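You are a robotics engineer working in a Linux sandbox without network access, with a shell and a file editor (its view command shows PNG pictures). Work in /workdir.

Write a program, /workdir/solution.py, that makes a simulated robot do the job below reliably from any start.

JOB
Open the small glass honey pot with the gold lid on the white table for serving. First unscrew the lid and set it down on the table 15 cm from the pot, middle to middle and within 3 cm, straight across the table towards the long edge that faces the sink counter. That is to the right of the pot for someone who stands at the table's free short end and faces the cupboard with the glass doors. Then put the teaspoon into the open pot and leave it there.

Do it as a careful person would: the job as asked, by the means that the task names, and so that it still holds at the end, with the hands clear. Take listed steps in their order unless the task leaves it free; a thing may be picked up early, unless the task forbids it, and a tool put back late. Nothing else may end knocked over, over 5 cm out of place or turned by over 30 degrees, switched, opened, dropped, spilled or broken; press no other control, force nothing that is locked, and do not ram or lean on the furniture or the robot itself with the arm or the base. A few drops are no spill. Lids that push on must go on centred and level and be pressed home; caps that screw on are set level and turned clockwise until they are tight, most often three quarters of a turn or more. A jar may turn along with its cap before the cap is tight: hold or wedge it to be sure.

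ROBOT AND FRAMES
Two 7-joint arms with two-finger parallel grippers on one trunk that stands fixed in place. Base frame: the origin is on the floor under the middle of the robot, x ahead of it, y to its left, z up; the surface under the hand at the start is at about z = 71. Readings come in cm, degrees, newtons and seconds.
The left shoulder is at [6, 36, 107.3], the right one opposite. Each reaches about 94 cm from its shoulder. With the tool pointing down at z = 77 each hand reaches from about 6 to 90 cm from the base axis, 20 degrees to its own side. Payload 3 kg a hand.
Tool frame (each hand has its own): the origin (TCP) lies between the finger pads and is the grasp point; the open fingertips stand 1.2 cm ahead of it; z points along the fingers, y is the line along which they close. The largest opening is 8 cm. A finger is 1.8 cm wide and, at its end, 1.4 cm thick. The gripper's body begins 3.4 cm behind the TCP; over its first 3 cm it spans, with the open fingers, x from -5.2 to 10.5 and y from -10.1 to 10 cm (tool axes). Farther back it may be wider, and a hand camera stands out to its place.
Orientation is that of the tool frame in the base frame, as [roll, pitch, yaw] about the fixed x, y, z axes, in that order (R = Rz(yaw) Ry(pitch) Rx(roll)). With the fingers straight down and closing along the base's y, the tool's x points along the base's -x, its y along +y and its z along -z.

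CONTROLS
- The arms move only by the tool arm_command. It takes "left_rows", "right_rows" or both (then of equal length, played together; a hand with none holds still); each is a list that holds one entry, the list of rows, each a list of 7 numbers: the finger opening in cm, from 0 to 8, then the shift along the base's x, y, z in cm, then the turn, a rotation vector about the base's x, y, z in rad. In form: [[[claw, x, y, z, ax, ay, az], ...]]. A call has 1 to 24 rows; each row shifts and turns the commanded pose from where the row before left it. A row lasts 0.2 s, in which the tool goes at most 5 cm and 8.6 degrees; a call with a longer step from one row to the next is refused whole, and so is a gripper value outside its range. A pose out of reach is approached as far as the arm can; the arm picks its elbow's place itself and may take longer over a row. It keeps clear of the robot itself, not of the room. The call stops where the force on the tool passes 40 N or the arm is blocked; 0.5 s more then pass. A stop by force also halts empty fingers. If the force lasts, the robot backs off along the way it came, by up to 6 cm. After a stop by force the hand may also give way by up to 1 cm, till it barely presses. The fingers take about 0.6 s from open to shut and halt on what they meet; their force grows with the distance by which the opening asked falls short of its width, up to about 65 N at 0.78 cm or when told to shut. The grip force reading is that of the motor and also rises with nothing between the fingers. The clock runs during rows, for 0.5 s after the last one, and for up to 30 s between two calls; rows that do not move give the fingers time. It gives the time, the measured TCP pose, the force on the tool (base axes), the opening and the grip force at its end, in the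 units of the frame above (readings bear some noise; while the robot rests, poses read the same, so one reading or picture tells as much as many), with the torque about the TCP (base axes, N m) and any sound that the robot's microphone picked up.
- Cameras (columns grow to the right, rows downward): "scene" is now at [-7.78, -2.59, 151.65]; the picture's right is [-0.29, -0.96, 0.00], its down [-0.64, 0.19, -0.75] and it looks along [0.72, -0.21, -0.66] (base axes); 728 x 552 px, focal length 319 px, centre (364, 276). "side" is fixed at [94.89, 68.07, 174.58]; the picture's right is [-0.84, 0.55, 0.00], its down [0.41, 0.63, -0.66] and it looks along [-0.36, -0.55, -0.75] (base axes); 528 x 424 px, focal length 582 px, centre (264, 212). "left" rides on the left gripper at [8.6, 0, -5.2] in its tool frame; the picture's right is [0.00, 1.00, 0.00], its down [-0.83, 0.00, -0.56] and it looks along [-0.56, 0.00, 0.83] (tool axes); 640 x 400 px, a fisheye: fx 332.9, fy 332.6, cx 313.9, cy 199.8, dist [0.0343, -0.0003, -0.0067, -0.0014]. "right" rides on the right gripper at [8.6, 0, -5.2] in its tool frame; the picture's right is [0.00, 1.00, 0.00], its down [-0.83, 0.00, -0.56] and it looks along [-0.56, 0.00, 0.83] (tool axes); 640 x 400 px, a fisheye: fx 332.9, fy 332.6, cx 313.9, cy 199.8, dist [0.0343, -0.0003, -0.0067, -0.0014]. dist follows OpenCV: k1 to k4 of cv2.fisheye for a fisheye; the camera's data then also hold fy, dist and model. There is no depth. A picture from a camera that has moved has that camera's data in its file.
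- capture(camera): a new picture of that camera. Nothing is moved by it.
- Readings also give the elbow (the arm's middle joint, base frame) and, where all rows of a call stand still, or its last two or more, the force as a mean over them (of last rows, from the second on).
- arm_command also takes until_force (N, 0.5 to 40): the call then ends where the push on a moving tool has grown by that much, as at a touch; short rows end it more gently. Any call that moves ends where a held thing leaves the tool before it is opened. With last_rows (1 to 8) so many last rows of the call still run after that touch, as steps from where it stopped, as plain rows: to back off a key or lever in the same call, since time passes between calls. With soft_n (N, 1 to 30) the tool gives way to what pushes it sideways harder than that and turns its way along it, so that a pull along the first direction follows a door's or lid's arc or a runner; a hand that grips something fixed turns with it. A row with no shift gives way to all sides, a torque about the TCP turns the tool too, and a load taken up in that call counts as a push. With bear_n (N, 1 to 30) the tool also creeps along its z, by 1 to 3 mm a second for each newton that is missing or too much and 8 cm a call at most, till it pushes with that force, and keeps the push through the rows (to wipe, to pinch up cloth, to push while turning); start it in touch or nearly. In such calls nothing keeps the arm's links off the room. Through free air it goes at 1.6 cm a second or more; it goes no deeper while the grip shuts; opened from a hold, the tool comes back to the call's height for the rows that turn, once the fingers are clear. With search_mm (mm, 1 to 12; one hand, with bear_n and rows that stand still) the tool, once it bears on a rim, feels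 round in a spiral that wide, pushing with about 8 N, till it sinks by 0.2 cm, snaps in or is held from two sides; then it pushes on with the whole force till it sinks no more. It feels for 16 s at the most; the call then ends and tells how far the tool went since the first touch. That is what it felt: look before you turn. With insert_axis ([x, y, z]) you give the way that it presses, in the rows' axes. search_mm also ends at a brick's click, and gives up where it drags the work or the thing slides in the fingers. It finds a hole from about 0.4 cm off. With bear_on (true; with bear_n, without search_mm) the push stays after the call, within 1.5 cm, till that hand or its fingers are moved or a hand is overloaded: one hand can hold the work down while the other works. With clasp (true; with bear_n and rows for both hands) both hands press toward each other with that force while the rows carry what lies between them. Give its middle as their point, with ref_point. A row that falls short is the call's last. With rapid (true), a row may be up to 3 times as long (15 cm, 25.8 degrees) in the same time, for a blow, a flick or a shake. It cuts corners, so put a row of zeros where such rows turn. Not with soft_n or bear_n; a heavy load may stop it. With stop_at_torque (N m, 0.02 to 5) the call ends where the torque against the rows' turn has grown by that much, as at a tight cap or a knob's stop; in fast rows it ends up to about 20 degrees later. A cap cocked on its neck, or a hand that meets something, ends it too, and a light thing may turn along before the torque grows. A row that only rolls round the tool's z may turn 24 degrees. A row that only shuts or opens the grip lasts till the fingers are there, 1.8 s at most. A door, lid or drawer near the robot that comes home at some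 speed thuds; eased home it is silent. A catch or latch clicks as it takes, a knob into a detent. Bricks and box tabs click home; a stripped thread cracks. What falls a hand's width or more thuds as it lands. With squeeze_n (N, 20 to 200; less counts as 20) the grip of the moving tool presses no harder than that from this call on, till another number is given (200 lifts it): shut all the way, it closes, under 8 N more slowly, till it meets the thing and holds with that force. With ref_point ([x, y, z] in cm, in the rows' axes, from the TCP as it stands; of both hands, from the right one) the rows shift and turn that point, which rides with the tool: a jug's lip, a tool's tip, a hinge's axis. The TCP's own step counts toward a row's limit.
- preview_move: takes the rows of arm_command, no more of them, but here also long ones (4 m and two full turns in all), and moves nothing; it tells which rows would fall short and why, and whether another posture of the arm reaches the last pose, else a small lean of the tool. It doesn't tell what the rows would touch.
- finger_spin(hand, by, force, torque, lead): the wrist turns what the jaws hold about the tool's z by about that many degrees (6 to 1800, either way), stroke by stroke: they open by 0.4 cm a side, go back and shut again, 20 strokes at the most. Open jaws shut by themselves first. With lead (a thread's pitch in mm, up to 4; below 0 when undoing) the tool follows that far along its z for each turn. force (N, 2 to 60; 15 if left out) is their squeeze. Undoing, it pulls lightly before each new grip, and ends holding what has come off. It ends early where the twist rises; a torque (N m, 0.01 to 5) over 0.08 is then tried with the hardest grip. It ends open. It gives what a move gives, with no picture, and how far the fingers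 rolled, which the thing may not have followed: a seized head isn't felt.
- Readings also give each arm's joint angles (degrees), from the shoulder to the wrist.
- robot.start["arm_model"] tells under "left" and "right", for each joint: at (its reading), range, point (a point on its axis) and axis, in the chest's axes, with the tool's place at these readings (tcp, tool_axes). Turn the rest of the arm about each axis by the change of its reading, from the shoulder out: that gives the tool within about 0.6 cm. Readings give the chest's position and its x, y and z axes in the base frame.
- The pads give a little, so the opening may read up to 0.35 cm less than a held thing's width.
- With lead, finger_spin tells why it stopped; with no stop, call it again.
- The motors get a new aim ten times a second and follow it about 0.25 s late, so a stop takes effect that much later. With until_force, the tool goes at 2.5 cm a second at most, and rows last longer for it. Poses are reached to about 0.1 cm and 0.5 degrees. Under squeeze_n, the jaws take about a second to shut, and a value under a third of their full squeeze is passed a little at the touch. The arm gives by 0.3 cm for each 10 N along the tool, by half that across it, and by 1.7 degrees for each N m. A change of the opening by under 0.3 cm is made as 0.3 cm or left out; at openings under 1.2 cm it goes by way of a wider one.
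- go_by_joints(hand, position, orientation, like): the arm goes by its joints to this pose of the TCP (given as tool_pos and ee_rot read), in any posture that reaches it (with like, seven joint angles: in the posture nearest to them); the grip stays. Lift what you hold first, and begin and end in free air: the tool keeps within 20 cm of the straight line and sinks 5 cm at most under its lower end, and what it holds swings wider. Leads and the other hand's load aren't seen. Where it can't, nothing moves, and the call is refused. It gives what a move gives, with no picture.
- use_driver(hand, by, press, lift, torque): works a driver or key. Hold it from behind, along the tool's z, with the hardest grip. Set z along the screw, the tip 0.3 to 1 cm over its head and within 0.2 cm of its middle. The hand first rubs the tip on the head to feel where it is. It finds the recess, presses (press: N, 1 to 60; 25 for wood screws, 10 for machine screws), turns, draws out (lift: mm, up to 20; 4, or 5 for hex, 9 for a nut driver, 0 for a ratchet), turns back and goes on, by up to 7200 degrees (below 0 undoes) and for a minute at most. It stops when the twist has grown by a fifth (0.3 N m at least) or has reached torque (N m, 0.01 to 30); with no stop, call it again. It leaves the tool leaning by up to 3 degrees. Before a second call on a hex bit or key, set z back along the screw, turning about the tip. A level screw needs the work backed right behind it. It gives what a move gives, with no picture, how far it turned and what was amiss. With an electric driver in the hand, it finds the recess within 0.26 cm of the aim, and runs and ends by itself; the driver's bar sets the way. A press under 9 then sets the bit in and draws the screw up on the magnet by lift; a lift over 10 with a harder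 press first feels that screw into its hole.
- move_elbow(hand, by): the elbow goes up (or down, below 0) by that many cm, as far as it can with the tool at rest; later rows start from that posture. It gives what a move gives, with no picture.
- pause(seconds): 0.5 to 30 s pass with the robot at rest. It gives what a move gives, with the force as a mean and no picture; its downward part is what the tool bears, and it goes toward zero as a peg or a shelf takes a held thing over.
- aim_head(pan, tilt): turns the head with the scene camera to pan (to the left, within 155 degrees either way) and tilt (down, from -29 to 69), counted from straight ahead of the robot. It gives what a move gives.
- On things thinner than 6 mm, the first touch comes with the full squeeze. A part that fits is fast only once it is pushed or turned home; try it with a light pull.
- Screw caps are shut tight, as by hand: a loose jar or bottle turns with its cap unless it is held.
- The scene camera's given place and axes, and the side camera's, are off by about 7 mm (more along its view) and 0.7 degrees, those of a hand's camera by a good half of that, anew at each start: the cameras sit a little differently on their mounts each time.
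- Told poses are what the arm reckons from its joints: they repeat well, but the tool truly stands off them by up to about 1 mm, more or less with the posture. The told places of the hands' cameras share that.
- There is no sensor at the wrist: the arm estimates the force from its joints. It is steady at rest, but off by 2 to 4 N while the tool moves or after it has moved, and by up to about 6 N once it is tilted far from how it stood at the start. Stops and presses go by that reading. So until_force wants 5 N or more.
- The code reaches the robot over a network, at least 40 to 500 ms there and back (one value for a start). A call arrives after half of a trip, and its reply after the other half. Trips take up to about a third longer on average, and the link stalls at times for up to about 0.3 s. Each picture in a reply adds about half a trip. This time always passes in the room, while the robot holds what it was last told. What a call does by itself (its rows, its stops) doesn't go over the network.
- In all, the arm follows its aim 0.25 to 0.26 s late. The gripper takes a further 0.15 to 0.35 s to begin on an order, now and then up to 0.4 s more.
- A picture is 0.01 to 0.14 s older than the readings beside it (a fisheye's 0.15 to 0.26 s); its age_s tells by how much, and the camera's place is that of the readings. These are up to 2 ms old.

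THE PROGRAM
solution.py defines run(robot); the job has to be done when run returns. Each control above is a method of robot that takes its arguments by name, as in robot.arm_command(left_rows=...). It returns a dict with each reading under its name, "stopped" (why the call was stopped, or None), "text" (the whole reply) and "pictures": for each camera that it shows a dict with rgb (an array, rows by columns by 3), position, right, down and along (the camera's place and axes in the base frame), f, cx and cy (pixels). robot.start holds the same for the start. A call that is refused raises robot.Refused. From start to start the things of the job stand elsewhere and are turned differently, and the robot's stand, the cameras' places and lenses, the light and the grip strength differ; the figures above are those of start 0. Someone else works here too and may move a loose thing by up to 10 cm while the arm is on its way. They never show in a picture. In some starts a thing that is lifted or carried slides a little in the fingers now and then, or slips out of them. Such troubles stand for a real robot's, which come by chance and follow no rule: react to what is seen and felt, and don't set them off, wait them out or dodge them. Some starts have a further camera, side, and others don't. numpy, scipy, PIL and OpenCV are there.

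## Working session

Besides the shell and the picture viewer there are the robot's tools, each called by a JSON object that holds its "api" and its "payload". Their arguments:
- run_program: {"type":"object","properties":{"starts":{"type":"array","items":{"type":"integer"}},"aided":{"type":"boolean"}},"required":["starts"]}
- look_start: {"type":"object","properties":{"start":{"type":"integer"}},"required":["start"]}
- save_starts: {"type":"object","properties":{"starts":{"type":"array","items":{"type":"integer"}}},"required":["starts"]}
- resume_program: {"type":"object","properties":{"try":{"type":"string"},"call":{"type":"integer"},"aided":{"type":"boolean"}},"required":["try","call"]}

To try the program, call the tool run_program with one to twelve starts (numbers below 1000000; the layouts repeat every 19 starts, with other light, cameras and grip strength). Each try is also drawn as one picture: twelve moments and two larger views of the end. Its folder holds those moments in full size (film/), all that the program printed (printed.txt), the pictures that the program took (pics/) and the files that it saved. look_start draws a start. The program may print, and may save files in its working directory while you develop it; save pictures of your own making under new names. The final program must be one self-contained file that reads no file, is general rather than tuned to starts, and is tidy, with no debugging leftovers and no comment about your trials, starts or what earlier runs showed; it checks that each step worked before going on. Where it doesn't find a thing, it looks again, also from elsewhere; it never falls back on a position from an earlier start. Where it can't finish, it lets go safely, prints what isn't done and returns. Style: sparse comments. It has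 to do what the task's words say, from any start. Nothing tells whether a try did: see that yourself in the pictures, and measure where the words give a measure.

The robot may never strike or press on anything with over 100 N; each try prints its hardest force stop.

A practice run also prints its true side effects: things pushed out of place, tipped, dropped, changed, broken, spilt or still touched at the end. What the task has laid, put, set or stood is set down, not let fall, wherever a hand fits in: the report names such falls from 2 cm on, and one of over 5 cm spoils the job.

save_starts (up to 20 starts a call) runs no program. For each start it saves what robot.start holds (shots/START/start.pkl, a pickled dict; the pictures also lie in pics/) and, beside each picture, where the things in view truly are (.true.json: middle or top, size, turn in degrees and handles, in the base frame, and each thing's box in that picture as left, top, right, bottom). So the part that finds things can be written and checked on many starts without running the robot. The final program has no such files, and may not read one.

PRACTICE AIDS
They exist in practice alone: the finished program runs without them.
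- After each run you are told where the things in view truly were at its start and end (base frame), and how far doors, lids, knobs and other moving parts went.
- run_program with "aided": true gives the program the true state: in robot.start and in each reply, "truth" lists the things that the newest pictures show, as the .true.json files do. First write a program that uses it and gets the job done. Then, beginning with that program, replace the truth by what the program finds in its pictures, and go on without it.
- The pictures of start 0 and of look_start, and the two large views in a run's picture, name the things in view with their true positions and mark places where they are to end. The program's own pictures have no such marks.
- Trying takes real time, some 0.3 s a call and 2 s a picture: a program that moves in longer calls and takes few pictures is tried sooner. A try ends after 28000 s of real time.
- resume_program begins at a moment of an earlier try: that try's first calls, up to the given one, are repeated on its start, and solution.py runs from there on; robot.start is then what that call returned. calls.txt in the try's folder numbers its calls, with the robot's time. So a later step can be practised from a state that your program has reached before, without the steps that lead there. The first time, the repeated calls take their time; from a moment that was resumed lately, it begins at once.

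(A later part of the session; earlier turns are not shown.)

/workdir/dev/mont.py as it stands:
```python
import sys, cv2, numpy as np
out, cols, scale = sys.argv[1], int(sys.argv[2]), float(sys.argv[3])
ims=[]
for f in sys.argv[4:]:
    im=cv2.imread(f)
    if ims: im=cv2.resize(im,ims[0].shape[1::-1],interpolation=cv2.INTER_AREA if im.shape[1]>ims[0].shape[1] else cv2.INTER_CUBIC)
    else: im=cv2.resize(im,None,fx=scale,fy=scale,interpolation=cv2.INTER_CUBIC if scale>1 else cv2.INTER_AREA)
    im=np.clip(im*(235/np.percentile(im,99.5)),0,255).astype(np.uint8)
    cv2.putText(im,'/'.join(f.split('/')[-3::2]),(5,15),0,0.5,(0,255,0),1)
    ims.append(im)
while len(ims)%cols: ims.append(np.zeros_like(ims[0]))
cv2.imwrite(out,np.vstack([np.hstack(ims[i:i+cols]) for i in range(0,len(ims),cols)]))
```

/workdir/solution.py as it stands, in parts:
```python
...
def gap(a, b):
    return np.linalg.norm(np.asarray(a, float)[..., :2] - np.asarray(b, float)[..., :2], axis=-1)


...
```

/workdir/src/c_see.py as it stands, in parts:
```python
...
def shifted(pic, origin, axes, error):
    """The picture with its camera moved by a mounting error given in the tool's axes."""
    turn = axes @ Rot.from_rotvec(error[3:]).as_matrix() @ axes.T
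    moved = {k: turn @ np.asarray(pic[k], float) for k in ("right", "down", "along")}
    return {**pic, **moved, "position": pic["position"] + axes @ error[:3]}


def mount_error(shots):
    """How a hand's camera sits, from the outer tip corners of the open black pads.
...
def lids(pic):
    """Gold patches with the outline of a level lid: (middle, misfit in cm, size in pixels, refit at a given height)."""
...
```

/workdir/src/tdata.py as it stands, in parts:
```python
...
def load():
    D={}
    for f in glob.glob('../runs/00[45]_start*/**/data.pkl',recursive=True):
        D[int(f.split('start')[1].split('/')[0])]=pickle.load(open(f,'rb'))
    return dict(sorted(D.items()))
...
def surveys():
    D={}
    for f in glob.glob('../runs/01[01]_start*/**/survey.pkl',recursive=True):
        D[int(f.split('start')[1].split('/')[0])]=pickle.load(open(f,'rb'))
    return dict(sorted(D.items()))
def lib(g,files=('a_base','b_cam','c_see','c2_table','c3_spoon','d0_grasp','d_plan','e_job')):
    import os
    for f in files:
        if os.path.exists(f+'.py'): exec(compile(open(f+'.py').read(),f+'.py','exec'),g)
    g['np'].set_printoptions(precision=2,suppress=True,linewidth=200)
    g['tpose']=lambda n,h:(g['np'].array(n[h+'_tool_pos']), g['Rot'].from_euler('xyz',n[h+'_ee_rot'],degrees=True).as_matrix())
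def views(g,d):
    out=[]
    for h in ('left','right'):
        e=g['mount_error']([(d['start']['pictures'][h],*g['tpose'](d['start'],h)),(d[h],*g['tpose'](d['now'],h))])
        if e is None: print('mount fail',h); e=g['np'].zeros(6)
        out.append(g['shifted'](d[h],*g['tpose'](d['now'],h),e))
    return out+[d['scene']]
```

View /workdir/start0/pics/000_scene.png

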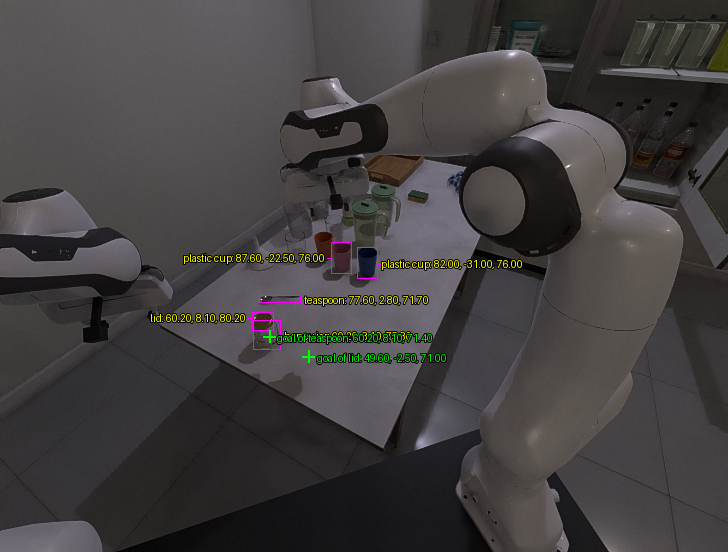

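```bash
cd /workdir; cat dev/exp2.py; echo; cat runs/003_start0/printed.txt | cut -c1-400 | head -60; ls runs/003_start0 runs/003_start0/pics; cat dev/exp1.py | head -80
```

```text
def thing(b, name):
    for t in b.now.get("truth", []):
        if t["name"] == name and "centre" in t:
            return t

def show(b, tag, r=None):
    n = b.now
    print(tag, r and r["stopped"], *[f"\n    {s} {n[s+'_tool_pos']} F {n[s+'_contact_force']} T {n[s+'_wrist_torque']} w {n[s+'_gripper_width']} g {n[s+'_gripper_force']} q {n[s+'_joint angles']}" for s in ("left", "right")])
    print("   ", [(k, t["centre"], t["yaw"], t["tilt"]) for k in ("honey jar", "lid", "teaspoon") for t in [thing(b, k)] if t], [(k, v) for k, v in (r or {}).items() if "sound" in k or "hear" in k])

def posture(b, s, p, R):
    a = b.arm[s]
    q, ok = a.ik(np.array(p), R, np.random.default_rng(0).uniform(a.lim[:, 0], a.lim[:, 1], (200, 7)))
    P, Q, pts, axs = a.fk(q)
    marg = np.degrees(np.minimum(q - a.lim[:, 0], a.lim[:, 1] - q).min(1))
    good = ok & (pts[:, 4, 2] > p[2] + 4) & (pts[:, 3, 2] > 100) & (q[:, 1] > 0)
    return q[np.argmax(np.where(good, marg - 0.2 * np.degrees(np.abs(q[:, 2])), -99))]

def run(robot):
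    np.set_printoptions(precision=2, suppress=True)
    b = Bot(robot)
    c = np.array(thing(b, "lid")["centre"]); c[2] = 0
    az = 75
    Rh = tool_frame(az, 86, True)
    ph = c + UP * 76.4 - heading(az) * 0.3
    pre = ph - heading(az) * 10
    q = posture(b, "right", pre + UP * 18, Rh)
    print(np.degrees(q))
    show(b, "swing", b.swing("right", pre + UP * 18, Rh, q))
    show(b, "down", b.move("right", pre + UP * 3, Rh))
    b.picture("right")
    show(b, "down", b.move("right", pre, Rh, step=1.5))
    show(b, "in", b.move("right", ph - heading(az) * 4.5, Rh, step=1.5))
    b.picture("right")
    show(b, "in", b.move("right", ph, Rh, until_force=8, step=1))
    show(b, "grip", b.grip("right", 0))
    pl = c + UP * 80.9
    a0 = az - 180 - 20
    show(b, "above", b.move("left", pl + UP * 14, tool_frame(a0, 30)))
    b.picture("left")
    show(b, "above", b.move("left", pl + UP * 4, tool_frame(a0, 30)))
    b.picture("left")
    for da in (-60, -40, -20, 20, 40, 60, 80):
        b2 = robot.preview_move(left_rows=[[[8, 0, 0, -4, 0, 0, 0], [8, 0, 0, 0, 0, 0, math.radians(da)]]])
        print(da, b2["text"])
    show(b, "at", b.move("left", pl, tool_frame(a0, 30), until_force=8, step=1))
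    for k in range(12):
        show(b, "grip", b.grip("left", 0))
        if k == 0:
            for j in (1, 2, 3):
                show(b, "turn", b.move("left", None, tool_frame(a0 + 2 * j, 30), turn=1))
        r = b.move("left", pl + UP * 0.04, tool_frame(a0 + 60, 30), turn=5)
        show(b, "turn", r)
        if k == 0:
            print(r["text"])
        r = b.move("left", pl + UP * 1.5, tool_frame(a0 + 60, 30), step=0.25, until_force=8)
        show(b, "pull", r)
        if not r["stopped"]:
            break
        b.move("left", pl + UP * 0.04, tool_frame(a0 + 60, 30))
        b.grip("left", 7.6)
        pl = pl + UP * 0.04
        b.move("left", pl, tool_frame(a0, 30))
    b.picture("left"); b.picture("right")
    b.move("left", pl + UP * 12, tool_frame(a0 + 60, 30))
    b.picture("left"); b.picture("right"); b.picture("scene")
    show(b, "end")

[ 17.1   22.52   3.18 128.36 119.33  69.2   24.53]
swing None 
    left [48.11, 31.39, 102.0] F [0.5, 0.0, -0.6] T [-0.05, 0.12, 0.05] w 8.0 g 0.1 q [2.9, -17.7, 3.2, 145.8, 1.3, 51.9, 5.3] 
    right [57.54, -1.86, 94.39] F [1.9, -0.3, -0.6] T [-0.17, 0.1, 0.69] w 8.0 g 0.1 q [17.4, 22.5, 2.9, 128.4, 119.5, 69.4, 24.6]
    [('honey jar', [60.2, 8.1, 75.8], -135.0, 0), ('lid', [60.2, 8.1, 80.2], -135.0, 0), ('teaspoon', [77.6, 2.8, 71.7], 83.0, 0)] []
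down None 
    left [48.1, 31.38, 102.01] F [0.6, -0.7, -0.5] T [0.14, 0.13, 0.05] w 8.0 g 0.0 q [2.9, -17.7, 3.2, 145.8, 1.2, 51.9, 5.3] 
    right [57.54, -1.84, 79.36] F [1.6, -1.1, -1.1] T [-0.1, 0.0, 0.68] w 8.0 g 0.1 q [17.3, 45.1, 1.8, 118.5, 121.3, 76.4, 13.3]
    [('honey jar', [60.2, 8.1, 75.8], -135.0, 0), ('lid', [60.2, 8.1, 80.2], -135.0, 0), ('teaspoon', [77.6, 2.8, 71.7], 83.0, 0)] []
down None 
    left [48.09, 31.4, 102.0] F [0.4, -1.0, -0.2] T [0.19, 0.06, 0.11] w 8.0 g 0.1 q [2.9, -17.7, 3.2, 145.8, 1.3, 51.9, 5.3] 
    right [57.54, -1.86, 76.48] F [1.0, -1.5, -0.3] T [-0.16, 0.03, 0.48] w 8.0 g 0.0 q [17.2, 49.4, 1.8, 115.8, 121.3, 76.6, 11.9]
    [('honey jar', [60.2, 8.1, 75.8], -135.0, 0), ('lid', [60.2, 8.1, 80.2], -135.0, 0), ('teaspoon', [77.6, 2.8, 71.7], 83.0, 0)] []
in None 
    left [48.1, 31.41, 102.0] F [0.2, -1.0, -0.2] T [0.16, 0.06, 0.14] w 8.0 g 0.0 q [2.9, -17.7, 3.2, 145.8, 1.3, 51.9, 5.3] 
    right [58.87, 3.49, 76.41] F [-0.1, -0.8, -1.8] T [-0.03, -0.23, 0.3] w 8.0 g 0.0 q [19.9, 52.4, 4.6, 109.0, 124.5, 72.0, 13.2]
    [('honey jar', [60.2, 8.1, 75.8], -135.0, 0), ('lid', [60.2, 8.1, 80.2], -135.0, 0), ('teaspoon', [77.6, 2.8, 71.7], 83.0, 0)] []
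in None 
    left [48.1, 31.4, 102.0] F [0.2, -0.9, -0.3] T [0.18, 0.05, 0.15] w 8.0 g 0.0 q [2.9, -17.7, 3.2, 145.8, 1.3, 51.9, 5.3] 
    right [60.15, 7.81, 76.31] F [2.1, -0.9, -0.2] T [-0.15, -0.2, 0.56] w 8.0 g 0.0 q [22.3, 55.6, 6.5, 102.1, 126.5, 67.8, 14.7]
    [('honey jar', [60.2, 8.1, 75.8], -135.0, 0), ('lid', [60.2, 8.1, 80.2], -135.0, 0), ('teaspoon', [77.6, 2.8, 71.7], 83.0, 0)] []
grip None 
    left [48.1, 31.4, 102.0] F [0.3, -0.9, -0.2] T [0.14, 0.05, 0.14] w 8.0 g 0.1 q [2.9, -17.7, 3.2, 145.8, 1.3, 51.9, 5.3] 
    right [60.16, 7.79, 76.33] F [2.4, -0.9, -0.5] T [-0.11, -0.18, 0.58] w 6.91 g 64.8 q [22.3, 55.5, 6.5, 102.1, 126.5, 67.8, 14.6]
    [('honey jar', [60.2, 8.1, 75.8], -135.0, 0), ('lid', [60.2, 8.1, 80.2], -135.0, 0), ('teaspoon', [77.6, 2.8, 71.7], 83.0, 0)] []
above None 
    left [60.23, 8.07, 94.91] F [1.1, 1.0, 0.7] T [-0.05, 0.3, 0.13] w 8.0 g 0.0 q [14.3, 23.3, 6.2, 106.2, 30.1, 62.6, -121.9] 
    right [60.15, 7.79, 76.33] F [2.1, 0.1, 0.4] T [-0.18, -0.05, 0.52] w 6.91 g 64.5 q [22.3, 55.6, 6.5, 102.1, 126.5, 67.8, 14.6]
    [('honey jar', [60.2, 8.1, 75.8], -135.0, 0), ('lid', [60.2, 8.1, 80.3], -135.0, 0), ('teaspoon', [77.6, 2.8, 71.7], 83.0, 0)] []
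above None 
    left [60.3, 8.04, 85.02] F [1.0, -0.2, -0.3] T [-0.31, 0.15, 0.03] w 8.0 g 0.0 q [13.8, 33.0, 7.6, 106.8, 31.8, 53.0, -126.8] 
    right [60.15, 7.79, 76.33] F [0.9, -0.1, 1.0] T [-0.17, -0.08, 0.52] w 6.91 g 64.9 q [22.2, 55.6, 6.5, 102.1, 126.5, 67.8, 14.6]
    [('honey jar', [60.2, 8.1, 75.8], -135.0, 0), ('lid', [60.2, 8.1, 80.2], -135.0, 0), ('teaspoon', [77.6, 2.8, 71.7], 83.0, 0)] []
-60 every row is in reach
-40 every row is in reach
-20 every row is in reach
20 every row is in reach
40 every row is in reach
60 every row is in reach
80 every row is in reach
at None 
    left [60.16, 8.08, 80.79] F [0.4, 0.4, 1.1] T [0.01, 0.01, 0.22] w 8.0 g 0.1 q [15.0, 37.8, 6.5, 105.6, 33.3, 50.4, -129.0] 
    right [60.15, 7.79, 76.32] F [1.9, 0.0, 0.1] T [-0.16, -0.08, 0.55] w 6.91 g 64.5 q [22.2, 55.6, 6.5, 102.1, 126.5, 67.8, 14.6]
    [('honey jar', [60.2, 8.1, 75.8], -135.0, 0), ('lid', [60.2, 8.1, 80.2], -135.0, 0), ('teaspoon', [77.6, 2.8, 71.7], 83.0, 0)] []
grip None 
    left [60.18, 8.07, 80.82] F [1.3, -0.1, 1.2] T [-0.01, 0.15, 0.2] w 5.83 g 65.0 q [15.0, 37.7, 6.5, 105.6, 33.3, 50.3, -128.9] 
    right [60.12, 7.81, 76.32] F [-0.1, 0.6, -0.7] T [-0.11, -0.1, 0.55] w 6.91 g 64.3 q [22.3, 55.5, 6.5, 102.1, 126.4, 67.8, 14.6]
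    [('honey jar', [60.2, 8.1, 75.8], -135.0, 0), ('lid', [60.2, 8.1, 80.3], -135.0, 0), ('teaspoon', [77.6, 2.8, 71.7], 83.0, 0)] []
turn None 
    left [60.17, 8.07, 80.83] F [1.3, -0.3, 0.9] T [-0.02, 0.23, -0.26] w 5.83 g 64.9 q [15.0, 37.5, 6.6, 106.2, 33.8, 49.6, -128.7] 
    right [60.12, 7.81, 76.33] F [-0.2, 0.3, -1.2] T [-0.01, -0.15, 0.91] w 6.91 g 64.7 q [22.3, 55.7, 6.3, 101.8, 125.5, 68.1, 14.9]
    [('honey jar', [60.2, 8.1, 75.8], -134.0, 0), ('lid', [60.2, 8.1, 80.3], -134.0, 0), ('teaspoon', [77.6, 2.8, 71.7], 83.0, 0)] []
turn None 
    left [60.12, 8.09, 80.83] F [2.6, -0.9, 0.5] T [0.04, 0.18, -1.23] w 5.83 g 65.3 q [14.9, 37.1, 6.8, 107.1, 34.8, 48.3, -127.9] 
    right [60.06, 7.81, 76.34] F [0.7, 1.1, -0.5] T [0.04, -0.24, 1.63] w 6.9 g 64.4 q [22.4, 55.9, 6.0, 101.4, 124.1, 68.5, 15.5]
    [('honey jar', [60.2, 8.1, 75.8], -133.0, 0), ('lid', [60.1, 8.1, 80.3], -132.0, 0), ('teaspoon', [77.6, 2.8, 71.7], 83.0, 0)] []
turn None 
    left [60.12, 8.08, 80.84] F [2.5, -0.5, 0.9] T [0.14, 0.4, -1.12] w 5.83 g 64.8 q [14.8, 36.5, 7.0, 108.4, 36.7, 46.2, -126.4] 
    right [60.07, 7.8, 76.34] F [-1.0, 0.2, -0.2] T [0.11, -0.22, 1.52] w 6.9 g 64.1 q [22.4, 55.8, 6.0, 101.4, 124.2, 68.4, 15.4]
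    [('honey jar', [60.2, 8.1, 75.8], -133.0, 0), ('lid', [60.1, 8.1, 80.3], -129.0, 0), ('teaspoon', [77.6, 2.8, 71.7], 83.0, 0)] []
runs/003_start0:
calls.txt
film
film.png
pics
printed.txt
solution.py

runs/003_start0/pics:
000_left.json
000_left.png
000_right.json
000_right.png
000_scene.json
000_scene.png
000_side.json
000_side.png
004_right.json
004_right.png
007_right.json
007_right.png
013_left.json
013_left.png
015_left.json
015_left.png
065_left.json
065_left.png
066_right.json
066_right.png
068_left.json
068_left.png
070_right.json
070_right.png
071_scene.json
071_scene.png

def run(robot):
    np.set_printoptions(precision=2, suppress=True)
    b = Bot(robot)
    r = b.move("right", [55, -10, 100], tool_frame(0, 0))
    print(r["text"]); print(list(r.keys()), list(r.get("pictures", {})))
    r = b.move("left", [55, 12, 108], tool_frame(-90, 56))
    print(r["stopped"], b.pos("left"), b.now["left_joint angles"])
    b.picture("left")
    b.move("right", [55, -10, 100], tool_frame(90, 0))
    b.picture("left")
    b.move("right", [55, -10, 100], tool_frame(0, 0))
    b.move("right", [55, -10, 100], tool_frame(-90, 0))
    b.grip("right", 0)
    b.picture("left")
    b.picture("right")
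    r = robot.preview_move(right_rows=[[[0, 0, 4, 0, 0, 0, 0]] * 8])
    print(r)
    r = robot.preview_move(right_rows=[[[0, 60, 0, 0, 0, 0, 0]]])
    print(r)
    b.move("right", [55, -30, 105], tool_frame(0, 0))
    b.move("left", [50, 25, 105], tool_frame(-60, 56, False))
    b.move("left", [50, 25, 105], tool_frame(-60, 0, False))
    b.move("left", [56, 15, 88], tool_frame(-60, 20, False))
    b.picture("left")
    b.move("left", [56, 15, 100], tool_frame(0, 0, False))
    b.move("left", [76, 3, 88], tool_frame(0, 0, False))
    b.move("left", [76, 3, 80], tool_frame(0, 0, False))
    b.picture("left")
```

```bash
cd /workdir; cat runs/003_start0/calls.txt | cut -c1-260 | head -70
```

```text
1 3.8 s go_by_joints
2 5.5 s arm_command
3 5.9 s capture
4 7.4 s arm_command
5 9.3 s arm_command
6 9.7 s capture
7 12.6 s arm_command
8 14.4 s arm_command
9 18.5 s arm_command
10 18.9 s capture
11 20.6 s arm_command
12 21.0 s capture
13 21.7 s preview_move
14 22.1 s preview_move
15 22.5 s preview_move
16 22.9 s preview_move
17 23.3 s preview_move
18 23.7 s preview_move
19 24.1 s preview_move
20 26.6 s arm_command
21 28.6 s arm_command
22 30.0 s arm_command
23 31.7 s arm_command
24 33.4 s arm_command
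25 36.5 s arm_command
26 38.0 s arm_command
27 39.1 s arm_command
28 40.7 s arm_command
29 43.3 s arm_command
30 45.5 s arm_command
31 49.0 s arm_command
32 50.8 s arm_command
33 51.9 s arm_command
34 53.4 s arm_command
35 56.1 s arm_command
36 58.3 s arm_command
37 61.8 s arm_command
38 63.5 s arm_command
39 64.6 s arm_command
40 65.9 s arm_command
41 68.4 s arm_command
42 70.5 s arm_command
43 74.0 s arm_command
44 75.7 s arm_command
45 77.0 s arm_command
46 78.5 s arm_command
47 80.9 s arm_command
48 83.0 s arm_command
49 86.5 s arm_command
50 88.6 s arm_command
51 89.0 s capture
52 89.6 s capture
53 91.3 s arm_command
54 91.8 s capture
55 92.3 s capture
56 92.9 s capture
```

```bash
cd /workdir/src; cat > t7.py <<'E'
from tdata import *
lib(globals())
for s,d in surveys().items():
    st=d['start']
    print(s,s%19,st['left_tool_pos'],st['left_ee_rot'],st['right_tool_pos'],st['right_ee_rot'],list(st['pictures']), [(k[:14],np.round(t['centre']).tolist(),t['size'][2]) for k,t in d['truth'].items() if 'centre' in t and k not in('lid','honey jar','teaspoon')][:4])
E
python t7.py; sed -n 60,200p ../runs/003_start0/printed.txt | grep -A3 '^pull\|^end' | cut -c1-200; cd ..; python dev/mont.py view/m.png 2 1 runs/003_start0/pics/0{07_right,15_left,66_right,68_left,70_right,65_left}.png
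```

```text
38 0 [48.17, 24.99, 110.79] [-180.0, 0.0, 180.0] [57.97, -23.79, 108.56] [-180.0, 0.0, -180.0] ['scene', 'right', 'left', 'side'] []
39 1 [64.46, 27.19, 102.18] [-180.0, 0.0, -180.0] [52.15, -23.5, 105.41] [180.0, 0.0, 180.0] ['scene', 'right', 'left', 'side'] []
40 2 [54.27, 25.29, 108.96] [180.0, 0.0, 180.0] [62.81, -24.55, 106.44] [180.0, 0.0, 180.0] ['scene', 'right', 'left', 'side'] []
41 3 [56.68, 29.47, 107.48] [180.0, 0.0, -179.9] [53.92, -16.15, 106.28] [-180.0, 0.0, -180.0] ['scene', 'right', 'left', 'side'] []
42 4 [51.87, 11.46, 110.12] [180.0, 0.0, 180.0] [52.96, -28.61, 103.9] [180.0, 0.0, 180.0] ['scene', 'right', 'left', 'side'] []
44 6 [55.47, 30.81, 108.01] [180.0, 0.0, -180.0] [56.4, -12.57, 111.51] [-180.0, 0.0, -180.0] ['scene', 'right', 'left', 'side'] []
45 7 [51.31, 8.97, 102.28] [-180.0, 0.0, 179.9] [50.45, -39.22, 103.73] [-180.0, 0.0, -179.9] ['scene', 'right', 'left', 'side'] []
46 8 [63.5, 22.28, 111.54] [-180.0, 0.0, -179.9] [55.01, -19.22, 102.43] [180.0, 0.0, 180.0] ['scene', 'right', 'left', 'side'] []
47 9 [58.33, 9.97, 107.73] [-179.9, 0.1, -179.9] [51.1, -33.0, 105.66] [-179.9, 0.0, 180.0] ['scene', 'right', 'left', 'side'] []
48 10 [59.62, 24.52, 112.06] [180.0, 0.0, -179.7] [61.76, -19.85, 104.89] [180.0, 0.0, 180.0] ['scene', 'right', 'left', 'side'] []
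49 11 [50.1, 22.35, 109.18] [180.0, 0.1, 180.0] [54.4, -26.79, 106.45] [180.0, -0.1, -179.9] ['scene', 'right', 'left', 'side'] []
50 12 [46.21, 37.15, 103.81] [-180.0, 0.0, -179.9] [61.15, -13.46, 110.36] [180.0, 0.0, 180.0] ['scene', 'right', 'left', 'side'] []
51 13 [49.89, 22.75, 104.6] [180.0, -0.1, 180.0] [62.57, -12.38, 105.75] [180.0, 0.0, -180.0] ['scene', 'right', 'left', 'side'] []
52 14 [58.78, 19.99, 105.25] [-180.0, 0.0, 180.0] [54.87, -20.7, 105.74] [-180.0, 0.0, 180.0] ['scene', 'right', 'left', 'side'] []
53 15 [64.93, 16.69, 108.23] [180.0, 0.1, 180.0] [52.78, -20.53, 109.88] [180.0, 0.0, 180.0] ['scene', 'right', 'left', 'side'] []
54 16 [47.19, 28.57, 107.06] [-180.0, 0.0, 180.0] [60.19, -17.69, 111.17] [180.0, 0.0, -179.9] ['scene', 'right', 'left', 'side'] []
55 17 [49.33, 15.55, 108.78] [180.0, 0.0, -179.9] [52.58, -27.88, 105.69] [180.0, 0.0, 180.0] ['scene', 'right', 'left', 'side'] []
56 18 [58.44, 27.93, 109.98] [-180.0, 0.0, 180.0] [53.93, -27.29, 107.69] [180.0, 0.0, 180.0] ['scene', 'right', 'left', 'side'] [('funnel', [78.0, 7.0, 77.0], 12.5)]
63 6 [52.66, 31.18, 109.24] [-180.0, 0.0, 180.0] [60.55, -18.81, 108.16] [-180.0, 0.0, -179.9] ['scene', 'right', 'left', 'side'] []
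pull stopped in row 3 (left hand): the force on the tool changed by as much as was asked; the commanded pose now lies on the row's line, as far along as the tool got 
    left [60.27, 8.11, 81.02] F [-0.9, -3.8, -1.6] T [0.28, 0.07, 0.05] w 5.83 g 65.0 q [18.6, 32.3, 11.7, 119.8, 70.8, 11.5, -104.2] 
    right [60.19, 7.87, 76.46] F [2.7, 0.5, -0.6] T [-0.2, -0.08, 0.63] w 6.9 g 65.0 q [23.3, 55.4, 5.4, 102.1, 127.2, 68.7, 14.8]
    [('honey jar', [60.3, 8.2, 75.9], -135.0, 0), ('lid', [60.2, 8.1, 80.4], -73.0, 0), ('teaspoon', [77.6, 2.8, 71.7], 83.0, 0)] []
--
pull stopped in row 4 (left hand): the force on the tool changed by as much as was asked; the commanded pose now lies on the row's line, as far along as the tool got 
    left [60.25, 8.11, 81.31] F [0.8, 0.0, -0.2] T [0.45, 0.05, -0.03] w 5.77 g 64.6 q [17.0, 31.9, 13.1, 120.2, 68.6, 11.6, -104.1] 
    right [60.19, 7.82, 76.77] F [0.8, -2.2, -3.9] T [0.02, -0.08, 0.33] w 6.9 g 63.8 q [23.2, 55.0, 5.4, 102.4, 127.0, 68.7, 15.0]
    [('honey jar', [60.3, 8.1, 76.2], -135.0, 1), ('lid', [60.3, 8.1, 80.8], -15.0, 1), ('teaspoon', [77.6, 2.8, 71.7], 83.0, 0)] []
--
pull stopped in row 4 (left hand): the force on the tool changed by as much as was asked; the commanded pose now lies on the row's line, as far along as the tool got 
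    left [60.28, 8.18, 81.29] F [2.2, -1.2, -0.3] T [0.11, 0.12, 0.0] w 5.82 g 65.1 q [15.1, 32.2, 15.0, 120.4, 67.9, 10.9, -104.2] 
    right [60.21, 7.92, 76.96] F [0.1, -1.2, -3.4] T [-0.01, -0.21, 0.51] w 6.9 g 63.3 q [23.2, 54.8, 5.5, 102.5, 126.9, 68.5, 14.9]
    [('honey jar', [60.3, 8.2, 76.4], -135.0, 1), ('lid', [60.3, 8.2, 81.1], 45.0, 1), ('teaspoon', [77.6, 2.8, 71.7], 83.0, 0)] []
--
pull stopped in row 4 (left hand): the force on the tool changed by as much as was asked; the commanded pose now lies on the row's line, as far along as the tool got 
    left [60.31, 8.12, 81.38] F [0.4, -2.1, -1.5] T [0.39, 0.04, 0.15] w 5.83 g 64.5 q [13.9, 32.2, 16.3, 120.6, 66.3, 10.4, -102.9] 
    right [60.2, 7.9, 77.24] F [0.6, -2.7, -2.1] T [0.05, -0.1, 0.38] w 6.9 g 63.9 q [23.0, 54.7, 5.7, 102.6, 126.9, 69.0, 15.1]
    [('honey jar', [60.3, 8.2, 76.7], -135.0, 1), ('lid', [60.3, 8.1, 81.4], 105.0, 1), ('teaspoon', [77.6, 2.8, 71.7], 83.0, 0)] []
--
pull None 
    left [60.18, 8.15, 82.52] F [1.5, -2.7, -1.1] T [0.32, 0.09, -0.02] w 5.78 g 65.2 q [13.2, 30.5, 16.9, 121.7, 63.7, 10.7, -100.4] 
    right [60.21, 7.94, 77.17] F [0.3, -0.1, -3.2] T [0.03, -0.06, 0.38] w 6.9 g 63.7 q [23.0, 54.7, 5.7, 102.5, 126.9, 68.9, 15.1]
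    [('honey jar', [60.3, 8.2, 76.6], -135.0, 1), ('lid', [60.1, 8.2, 82.8], 164.0, 1), ('teaspoon', [77.6, 2.8, 71.7], 83.0, 0)] []
end None 
    left [60.18, 8.08, 93.09] F [0.1, -2.3, 0.2] T [0.26, 0.16, 0.05] w 5.78 g 64.6 q [18.2, 15.7, 9.5, 126.4, 48.6, 20.6, -81.6] 
    right [60.23, 7.93, 77.16] F [1.3, 0.2, -3.7] T [0.12, -0.12, 0.45] w 6.9 g 63.7 q [23.0, 54.7, 5.7, 102.6, 126.9, 68.9, 15.1]
    [('honey jar', [60.3, 8.2, 76.6], -135.0, 1), ('lid', [60.2, 8.1, 93.3], 165.0, 1), ('teaspoon', [77.6, 2.8, 71.7], 83.0, 0)] []
```

View /workdir/view/m.png

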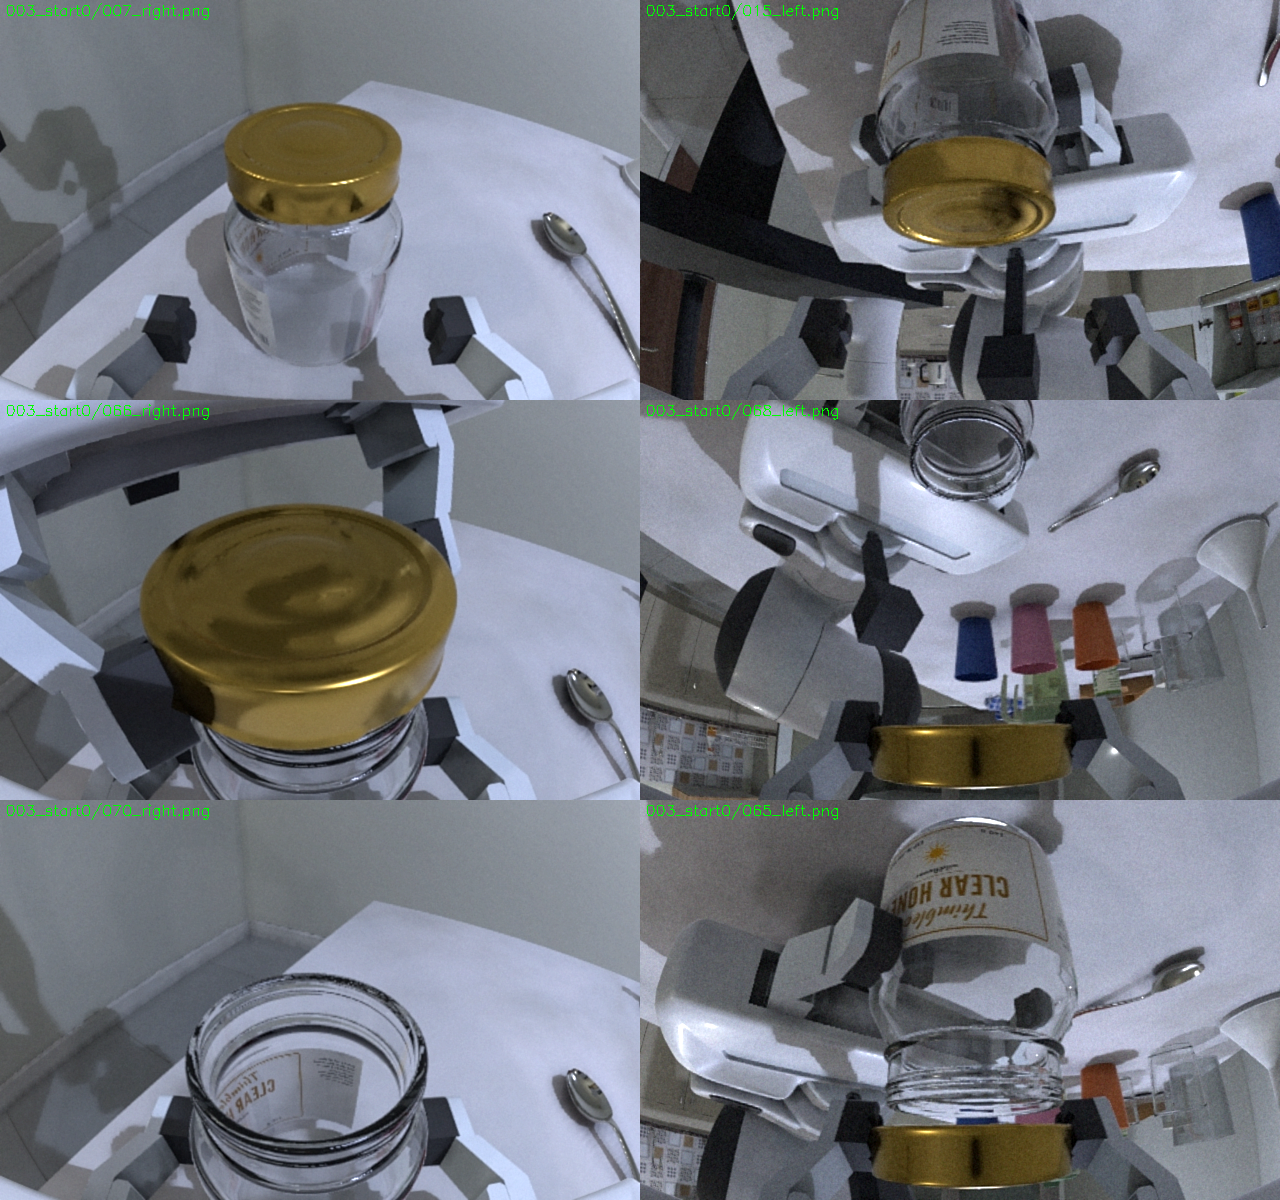

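```bash
cd /workdir/src; cat > t8.py <<'E'
from tdata import *
lib(globals())
A=[]
for s,d in surveys().items(): A.append((s,views(globals(),d),np.array(d['truth']['lid']['centre'])))
for s,d in load().items():
    pics=views(globals(),dict(start=d['start'],left=d['aleft'],right=d['aright'],scene=d['ascene'],now=d['now_a']))
    h,pic,p,R=d['lid']
    e=mount_error([(d['start']['pictures'][h],*tpose(d['start'],h)),(d['a'+h],*tpose(d['now_a'],h))])
    A.append((s,pics+[shifted(pic,p,R,e)],np.array(d['jar']['centre'])))
for s,pics,true in A:
    msg=f'{s}'
    for pic in pics:
        F=[(f[3](80.22),f[3](71.68),f) for f in lids(pic)]
        good=[f for f in F if gap(f[0][0],true)<3]; bad=[f for f in F if gap(f[0][0],true)>=3]
        if good:
            g=good[0]; msg+=f' | e {gap(g[0][0],true):.2f} m {g[0][1]:.3f} low {g[1][1]:.2f} z {g[2][0][2]:.1f}'
        else: msg+=' | none'
        if bad: msg+=f' B {min(min(b[0][1],b[1][1]) for b in bad):.2f}'
    print(msg)
E
python t8.py
```

```text
38 | e 1.88 m 2.109 low 1.31 z 99.0 | e 0.25 m 0.576 low 0.55 z 101.4 | e 0.74 m 0.132 low 0.17 z 76.8
39 | e 2.22 m 3.859 low 2.67 z 90.4 | e 1.45 m 2.805 low 1.85 z 80.7 | e 0.91 m 0.117 low 0.19 z 77.4
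40 | e 1.98 m 2.819 low 1.84 z 98.2 | e 1.45 m 3.421 low 2.34 z 79.9 | e 0.55 m 0.058 low 0.28 z 80.6
41 | e 1.22 m 0.973 low 0.49 z 99.3 | e 0.13 m 0.377 low 0.44 z 97.9 | e 0.46 m 0.100 low 0.22 z 78.4
42 | e 2.20 m 1.948 low 1.15 z 95.2 | e 2.36 m 3.102 low 2.07 z 79.9 | e 0.96 m 0.163 low 0.14 z 75.9
44 | e 1.93 m 3.576 low 2.43 z 91.7 | e 0.68 m 0.508 low 0.56 z 100.0 | e 1.61 m 0.075 low 0.29 z 80.7
45 | e 2.18 m 2.476 low 1.52 z 90.3 | e 0.43 m 0.042 low 0.50 z 79.8 | e 1.15 m 0.060 low 0.23 z 78.9
46 | e 0.19 m 0.037 low 0.51 z 80.1 | e 1.40 m 2.340 low 1.43 z 86.0 | e 2.17 m 0.092 low 0.21 z 77.8
47 | e 1.88 m 1.084 low 0.48 z 98.4 | e 2.06 m 2.163 low 1.32 z 85.5 | e 2.24 m 0.057 low 0.27 z 79.9
48 | e 1.42 m 0.706 low 0.30 z 99.9 | e 0.53 m 0.695 low 0.23 z 93.4 | e 0.73 m 0.081 low 0.23 z 78.8
49 | e 2.18 m 1.248 low 0.63 z 98.3 | e 0.83 m 0.495 low 0.58 z 102.2 | e 1.34 m 0.080 low 0.28 z 80.5
50 | e 0.74 m 0.883 low 0.32 z 98.4 | e 1.17 m 1.198 low 0.50 z 86.8 | e 1.28 m 0.114 low 0.38 z 83.1
51 | e 2.28 m 2.072 low 1.26 z 96.4 | e 0.34 m 0.446 low 0.38 z 98.0 | e 1.44 m 0.058 low 0.25 z 79.4
52 | e 2.19 m 3.816 low 2.60 z 86.9 | e 1.72 m 3.774 low 2.58 z 79.8 | e 2.77 m 0.085 low 0.31 z 81.2
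53 | e 2.53 m 5.255 low 3.76 z 84.5 | e 2.27 m 2.318 low 1.45 z 95.0 | e 2.16 m 0.120 low 0.18 z 77.1
54 | e 1.90 m 1.885 low 1.08 z 92.5 | e 1.41 m 0.704 low 0.92 z 103.2 | e 2.63 m 0.073 low 0.26 z 79.7
55 | e 2.46 m 0.525 low 0.67 z 105.9 | e 0.54 m 0.292 low 0.41 z 102.6 | none B 1.30
56 | e 2.00 m 2.836 low 1.83 z 88.8 | e 1.64 m 2.322 low 1.43 z 91.2 | none B 1.63
63 | e 1.64 m 3.013 low 1.98 z 93.3 | e 0.52 m 0.047 low 0.49 z 79.9 | e 0.61 m 0.082 low 0.24 z 78.7
19 | e 0.27 m 0.030 low 0.52 z 80.3 | e 0.48 m 0.035 low 0.51 z 80.4 | none B 0.57 | e 0.10 m 0.022 low 0.83 z 80.2
20 | e 0.10 m 0.035 low 0.51 z 80.5 | e 0.70 m 0.033 low 0.50 z 80.2 | none B 0.57 | e 0.07 m 0.033 low 0.81 z 80.2
21 | e 0.15 m 0.038 low 0.52 z 80.3 | e 1.41 m 3.697 low 2.65 z 78.3 | none B 0.51 | e 0.11 m 0.021 low 0.83 z 80.3
22 | e 0.13 m 0.064 low 0.50 z 80.2 | e 0.11 m 0.059 low 0.46 z 79.9 | none B 0.59 | e 0.12 m 0.031 low 0.79 z 80.1
23 | e 0.36 m 0.035 low 0.48 z 80.1 | e 0.37 m 0.033 low 0.50 z 80.2 | e 0.44 m 0.135 low 0.17 z 76.5 | e 0.02 m 0.024 low 0.82 z 80.2
24 | e 0.58 m 0.071 low 0.43 z 79.3 | e 0.09 m 0.060 low 0.51 z 80.8 | e 1.28 m 0.131 low 0.16 z 76.7 | e 2.18 m 6.605 low 4.09 z 80.5
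25 | e 0.67 m 0.038 low 0.49 z 80.0 | e 0.24 m 0.078 low 0.53 z 81.3 | e 0.72 m 0.070 low 0.22 z 78.7 | e 0.20 m 0.025 low 0.84 z 80.1
26 | e 0.24 m 0.031 low 0.46 z 80.1 | e 0.09 m 0.037 low 0.47 z 79.9 | e 0.52 m 0.129 low 0.17 z 77.0 | e 0.10 m 0.039 low 0.80 z 80.0
27 | e 0.22 m 0.050 low 0.51 z 80.7 | e 0.45 m 0.043 low 0.49 z 80.3 | e 0.65 m 0.053 low 0.23 z 78.9 | e 0.11 m 0.036 low 0.78 z 80.3
28 | e 0.51 m 0.059 low 0.51 z 80.6 | e 0.52 m 0.068 low 0.44 z 79.3 | none B 0.54 | e 0.13 m 0.061 low 0.76 z 79.8
29 | e 0.62 m 0.049 low 0.48 z 80.4 | e 0.39 m 0.050 low 0.50 z 80.6 | e 0.43 m 0.074 low 0.24 z 79.1 | e 1.61 m 1.645 low 0.71 z 92.9
30 | e 0.42 m 0.050 low 0.45 z 79.7 | e 0.22 m 0.061 low 0.45 z 79.4 | e 0.49 m 0.265 low 0.12 z 73.5 | e 0.18 m 0.032 low 0.79 z 80.1
31 | e 0.43 m 0.045 low 0.52 z 80.7 | e 0.38 m 0.066 low 0.52 z 80.9 | e 1.76 m 0.048 low 0.26 z 79.5 | e 0.16 m 0.021 low 0.83 z 80.1
32 | e 0.10 m 0.048 low 0.49 z 80.4 | e 0.18 m 0.054 low 0.51 z 80.7 | e 1.75 m 0.235 low 0.09 z 74.0 | e 0.32 m 0.059 low 0.82 z 80.6
33 | e 0.38 m 0.062 low 0.53 z 80.9 | e 0.27 m 0.045 low 0.49 z 80.3 | e 2.22 m 0.103 low 0.21 z 77.8 | e 0.20 m 0.027 low 0.79 z 80.1
34 | e 0.25 m 0.034 low 0.49 z 80.2 | e 0.58 m 0.029 low 0.48 z 80.2 | e 1.78 m 0.227 low 0.11 z 74.1 | e 0.14 m 0.025 low 0.80 z 80.3
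35 | e 0.81 m 0.058 low 0.49 z 80.6 | none | none | e 0.43 m 0.033 low 0.75 z 80.3
36 | e 0.47 m 0.039 low 0.49 z 80.1 | e 0.14 m 0.039 low 0.47 z 79.9 | none B 1.45 | e 0.08 m 0.030 low 0.82 z 80.4
37 | e 0.52 m 0.064 low 0.46 z 79.8 | e 0.33 m 0.050 low 0.50 z 79.8 | none B 1.06 | e 0.23 m 0.026 low 0.85 z 80.1
```

```bash
cd /workdir/src; sed -i 's/g=good\[0\]; msg/good.sort(key=lambda g:g[0][1]); g=good[0]; bad+=good[1:]; msg/' t8.py; python t8.py
```

```text
38 | e 0.22 m 0.032 low 0.56 z 80.4 B 1.31 | e 0.50 m 0.043 low 0.55 z 80.6 B 0.55 | e 0.74 m 0.132 low 0.17 z 76.8
39 | e 0.39 m 0.037 low 0.53 z 80.2 B 2.67 | e 0.55 m 0.030 low 0.52 z 80.1 B 1.85 | e 0.91 m 0.117 low 0.19 z 77.4
40 | e 0.09 m 0.049 low 0.56 z 80.5 B 1.84 | e 0.37 m 0.053 low 0.57 z 80.8 B 2.34 | e 0.55 m 0.058 low 0.28 z 80.6
41 | e 0.47 m 0.056 low 0.55 z 80.6 B 0.49 | e 0.63 m 0.086 low 0.51 z 79.8 B 0.38 | e 0.46 m 0.100 low 0.22 z 78.4
42 | e 0.50 m 0.034 low 0.52 z 80.2 B 1.15 | e 0.26 m 0.050 low 0.55 z 80.5 B 2.07 | e 0.96 m 0.163 low 0.14 z 75.9
44 | e 0.45 m 0.041 low 0.52 z 80.0 B 2.43 | e 0.76 m 0.061 low 0.55 z 80.9 B 0.51 | e 1.61 m 0.075 low 0.29 z 80.7
45 | e 0.13 m 0.050 low 0.52 z 80.3 B 0.34 | e 0.43 m 0.042 low 0.50 z 79.8 | e 1.15 m 0.060 low 0.23 z 78.9
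46 | e 0.19 m 0.037 low 0.51 z 80.1 | e 0.40 m 0.044 low 0.55 z 80.7 B 1.43 | e 2.17 m 0.092 low 0.21 z 77.8
47 | e 0.16 m 0.091 low 0.57 z 81.3 B 0.48 | e 0.19 m 0.042 low 0.53 z 80.1 B 1.32 | e 2.24 m 0.057 low 0.27 z 79.9
48 | e 0.07 m 0.046 low 0.53 z 80.4 B 0.30 | e 0.20 m 0.065 low 0.53 z 80.7 B 0.23 | e 0.73 m 0.081 low 0.23 z 78.8
49 | e 0.34 m 0.060 low 0.56 z 80.8 B 0.63 | e 0.72 m 0.063 low 0.49 z 79.5 B 0.50 | e 1.34 m 0.080 low 0.28 z 80.5
50 | e 0.48 m 0.049 low 0.55 z 80.6 B 0.32 | e 0.24 m 0.123 low 0.59 z 81.8 B 0.50 | e 1.28 m 0.114 low 0.38 z 83.1
51 | e 0.14 m 0.052 low 0.53 z 80.3 B 1.26 | e 0.68 m 0.048 low 0.50 z 79.8 B 0.38 | e 1.44 m 0.058 low 0.25 z 79.4
52 | e 0.10 m 0.041 low 0.53 z 80.4 B 2.60 | e 0.47 m 0.043 low 0.55 z 80.6 B 2.58 | e 2.77 m 0.085 low 0.31 z 81.2
53 | e 0.30 m 0.040 low 0.53 z 80.3 B 3.76 | e 0.27 m 0.050 low 0.56 z 80.8 B 1.45 | e 2.16 m 0.120 low 0.18 z 77.1
54 | e 0.23 m 0.062 low 0.52 z 80.4 B 1.08 | e 0.72 m 0.039 low 0.51 z 80.5 B 0.70 | e 2.63 m 0.073 low 0.26 z 79.7
55 | e 2.46 m 0.525 low 0.67 z 105.9 B 0.34 | e 0.30 m 0.042 low 0.56 z 80.5 B 0.29 | none B 1.30
56 | e 0.20 m 0.041 low 0.55 z 80.4 B 0.56 | e 0.07 m 0.057 low 0.59 z 80.8 B 0.50 | none B 1.63
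63 | e 0.60 m 0.036 low 0.53 z 80.2 B 1.98 | e 0.52 m 0.047 low 0.49 z 79.9 | e 0.61 m 0.082 low 0.24 z 78.7
19 | e 0.27 m 0.030 low 0.52 z 80.3 | e 0.48 m 0.035 low 0.51 z 80.4 | none B 0.57 | e 0.10 m 0.022 low 0.83 z 80.2
20 | e 0.10 m 0.035 low 0.51 z 80.5 | e 0.70 m 0.033 low 0.50 z 80.2 | none B 0.57 | e 0.07 m 0.033 low 0.81 z 80.2
21 | e 0.15 m 0.038 low 0.52 z 80.3 | e 0.32 m 0.048 low 0.53 z 80.8 B 2.65 | none B 0.51 | e 0.11 m 0.021 low 0.83 z 80.3
22 | e 0.13 m 0.064 low 0.50 z 80.2 | e 0.11 m 0.059 low 0.46 z 79.9 | none B 0.59 | e 0.12 m 0.031 low 0.79 z 80.1
23 | e 0.36 m 0.035 low 0.48 z 80.1 | e 0.37 m 0.033 low 0.50 z 80.2 | e 0.44 m 0.135 low 0.17 z 76.5 | e 0.02 m 0.024 low 0.82 z 80.2
24 | e 0.58 m 0.071 low 0.43 z 79.3 | e 0.09 m 0.060 low 0.51 z 80.8 | e 1.28 m 0.131 low 0.16 z 76.7 | e 0.50 m 0.065 low 0.71 z 79.8 B 0.53
25 | e 0.67 m 0.038 low 0.49 z 80.0 | e 0.24 m 0.078 low 0.53 z 81.3 | e 0.72 m 0.070 low 0.22 z 78.7 | e 0.20 m 0.025 low 0.84 z 80.1
26 | e 0.24 m 0.031 low 0.46 z 80.1 | e 0.09 m 0.037 low 0.47 z 79.9 | e 0.52 m 0.129 low 0.17 z 77.0 | e 0.10 m 0.039 low 0.80 z 80.0
27 | e 0.22 m 0.050 low 0.51 z 80.7 | e 0.45 m 0.043 low 0.49 z 80.3 | e 0.65 m 0.053 low 0.23 z 78.9 | e 0.11 m 0.036 low 0.78 z 80.3
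28 | e 0.51 m 0.059 low 0.51 z 80.6 | e 0.52 m 0.068 low 0.44 z 79.3 | none B 0.54 | e 0.13 m 0.061 low 0.76 z 79.8
29 | e 0.62 m 0.049 low 0.48 z 80.4 | e 0.39 m 0.050 low 0.50 z 80.6 | e 0.43 m 0.074 low 0.24 z 79.1 | e 0.28 m 0.045 low 0.75 z 80.4 B 0.71
30 | e 0.42 m 0.050 low 0.45 z 79.7 | e 0.22 m 0.061 low 0.45 z 79.4 | e 0.49 m 0.265 low 0.12 z 73.5 | e 0.18 m 0.032 low 0.79 z 80.1
31 | e 0.43 m 0.045 low 0.52 z 80.7 | e 0.38 m 0.066 low 0.52 z 80.9 | e 1.76 m 0.048 low 0.26 z 79.5 | e 0.16 m 0.021 low 0.83 z 80.1
32 | e 0.10 m 0.048 low 0.49 z 80.4 | e 0.18 m 0.054 low 0.51 z 80.7 | e 1.75 m 0.235 low 0.09 z 74.0 | e 0.32 m 0.059 low 0.82 z 80.6
33 | e 0.38 m 0.062 low 0.53 z 80.9 | e 0.27 m 0.045 low 0.49 z 80.3 | e 2.22 m 0.103 low 0.21 z 77.8 | e 0.20 m 0.027 low 0.79 z 80.1
34 | e 0.25 m 0.034 low 0.49 z 80.2 | e 0.58 m 0.029 low 0.48 z 80.2 | e 1.78 m 0.227 low 0.11 z 74.1 | e 0.14 m 0.025 low 0.80 z 80.3
35 | e 0.81 m 0.058 low 0.49 z 80.6 | none | none | e 0.43 m 0.033 low 0.75 z 80.3
36 | e 0.47 m 0.039 low 0.49 z 80.1 | e 0.14 m 0.039 low 0.47 z 79.9 | none B 1.45 | e 0.08 m 0.030 low 0.82 z 80.4
37 | e 0.52 m 0.064 low 0.46 z 79.8 | e 0.33 m 0.050 low 0.50 z 79.8 | none B 1.06 | e 0.23 m 0.026 low 0.85 z 80.1
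```

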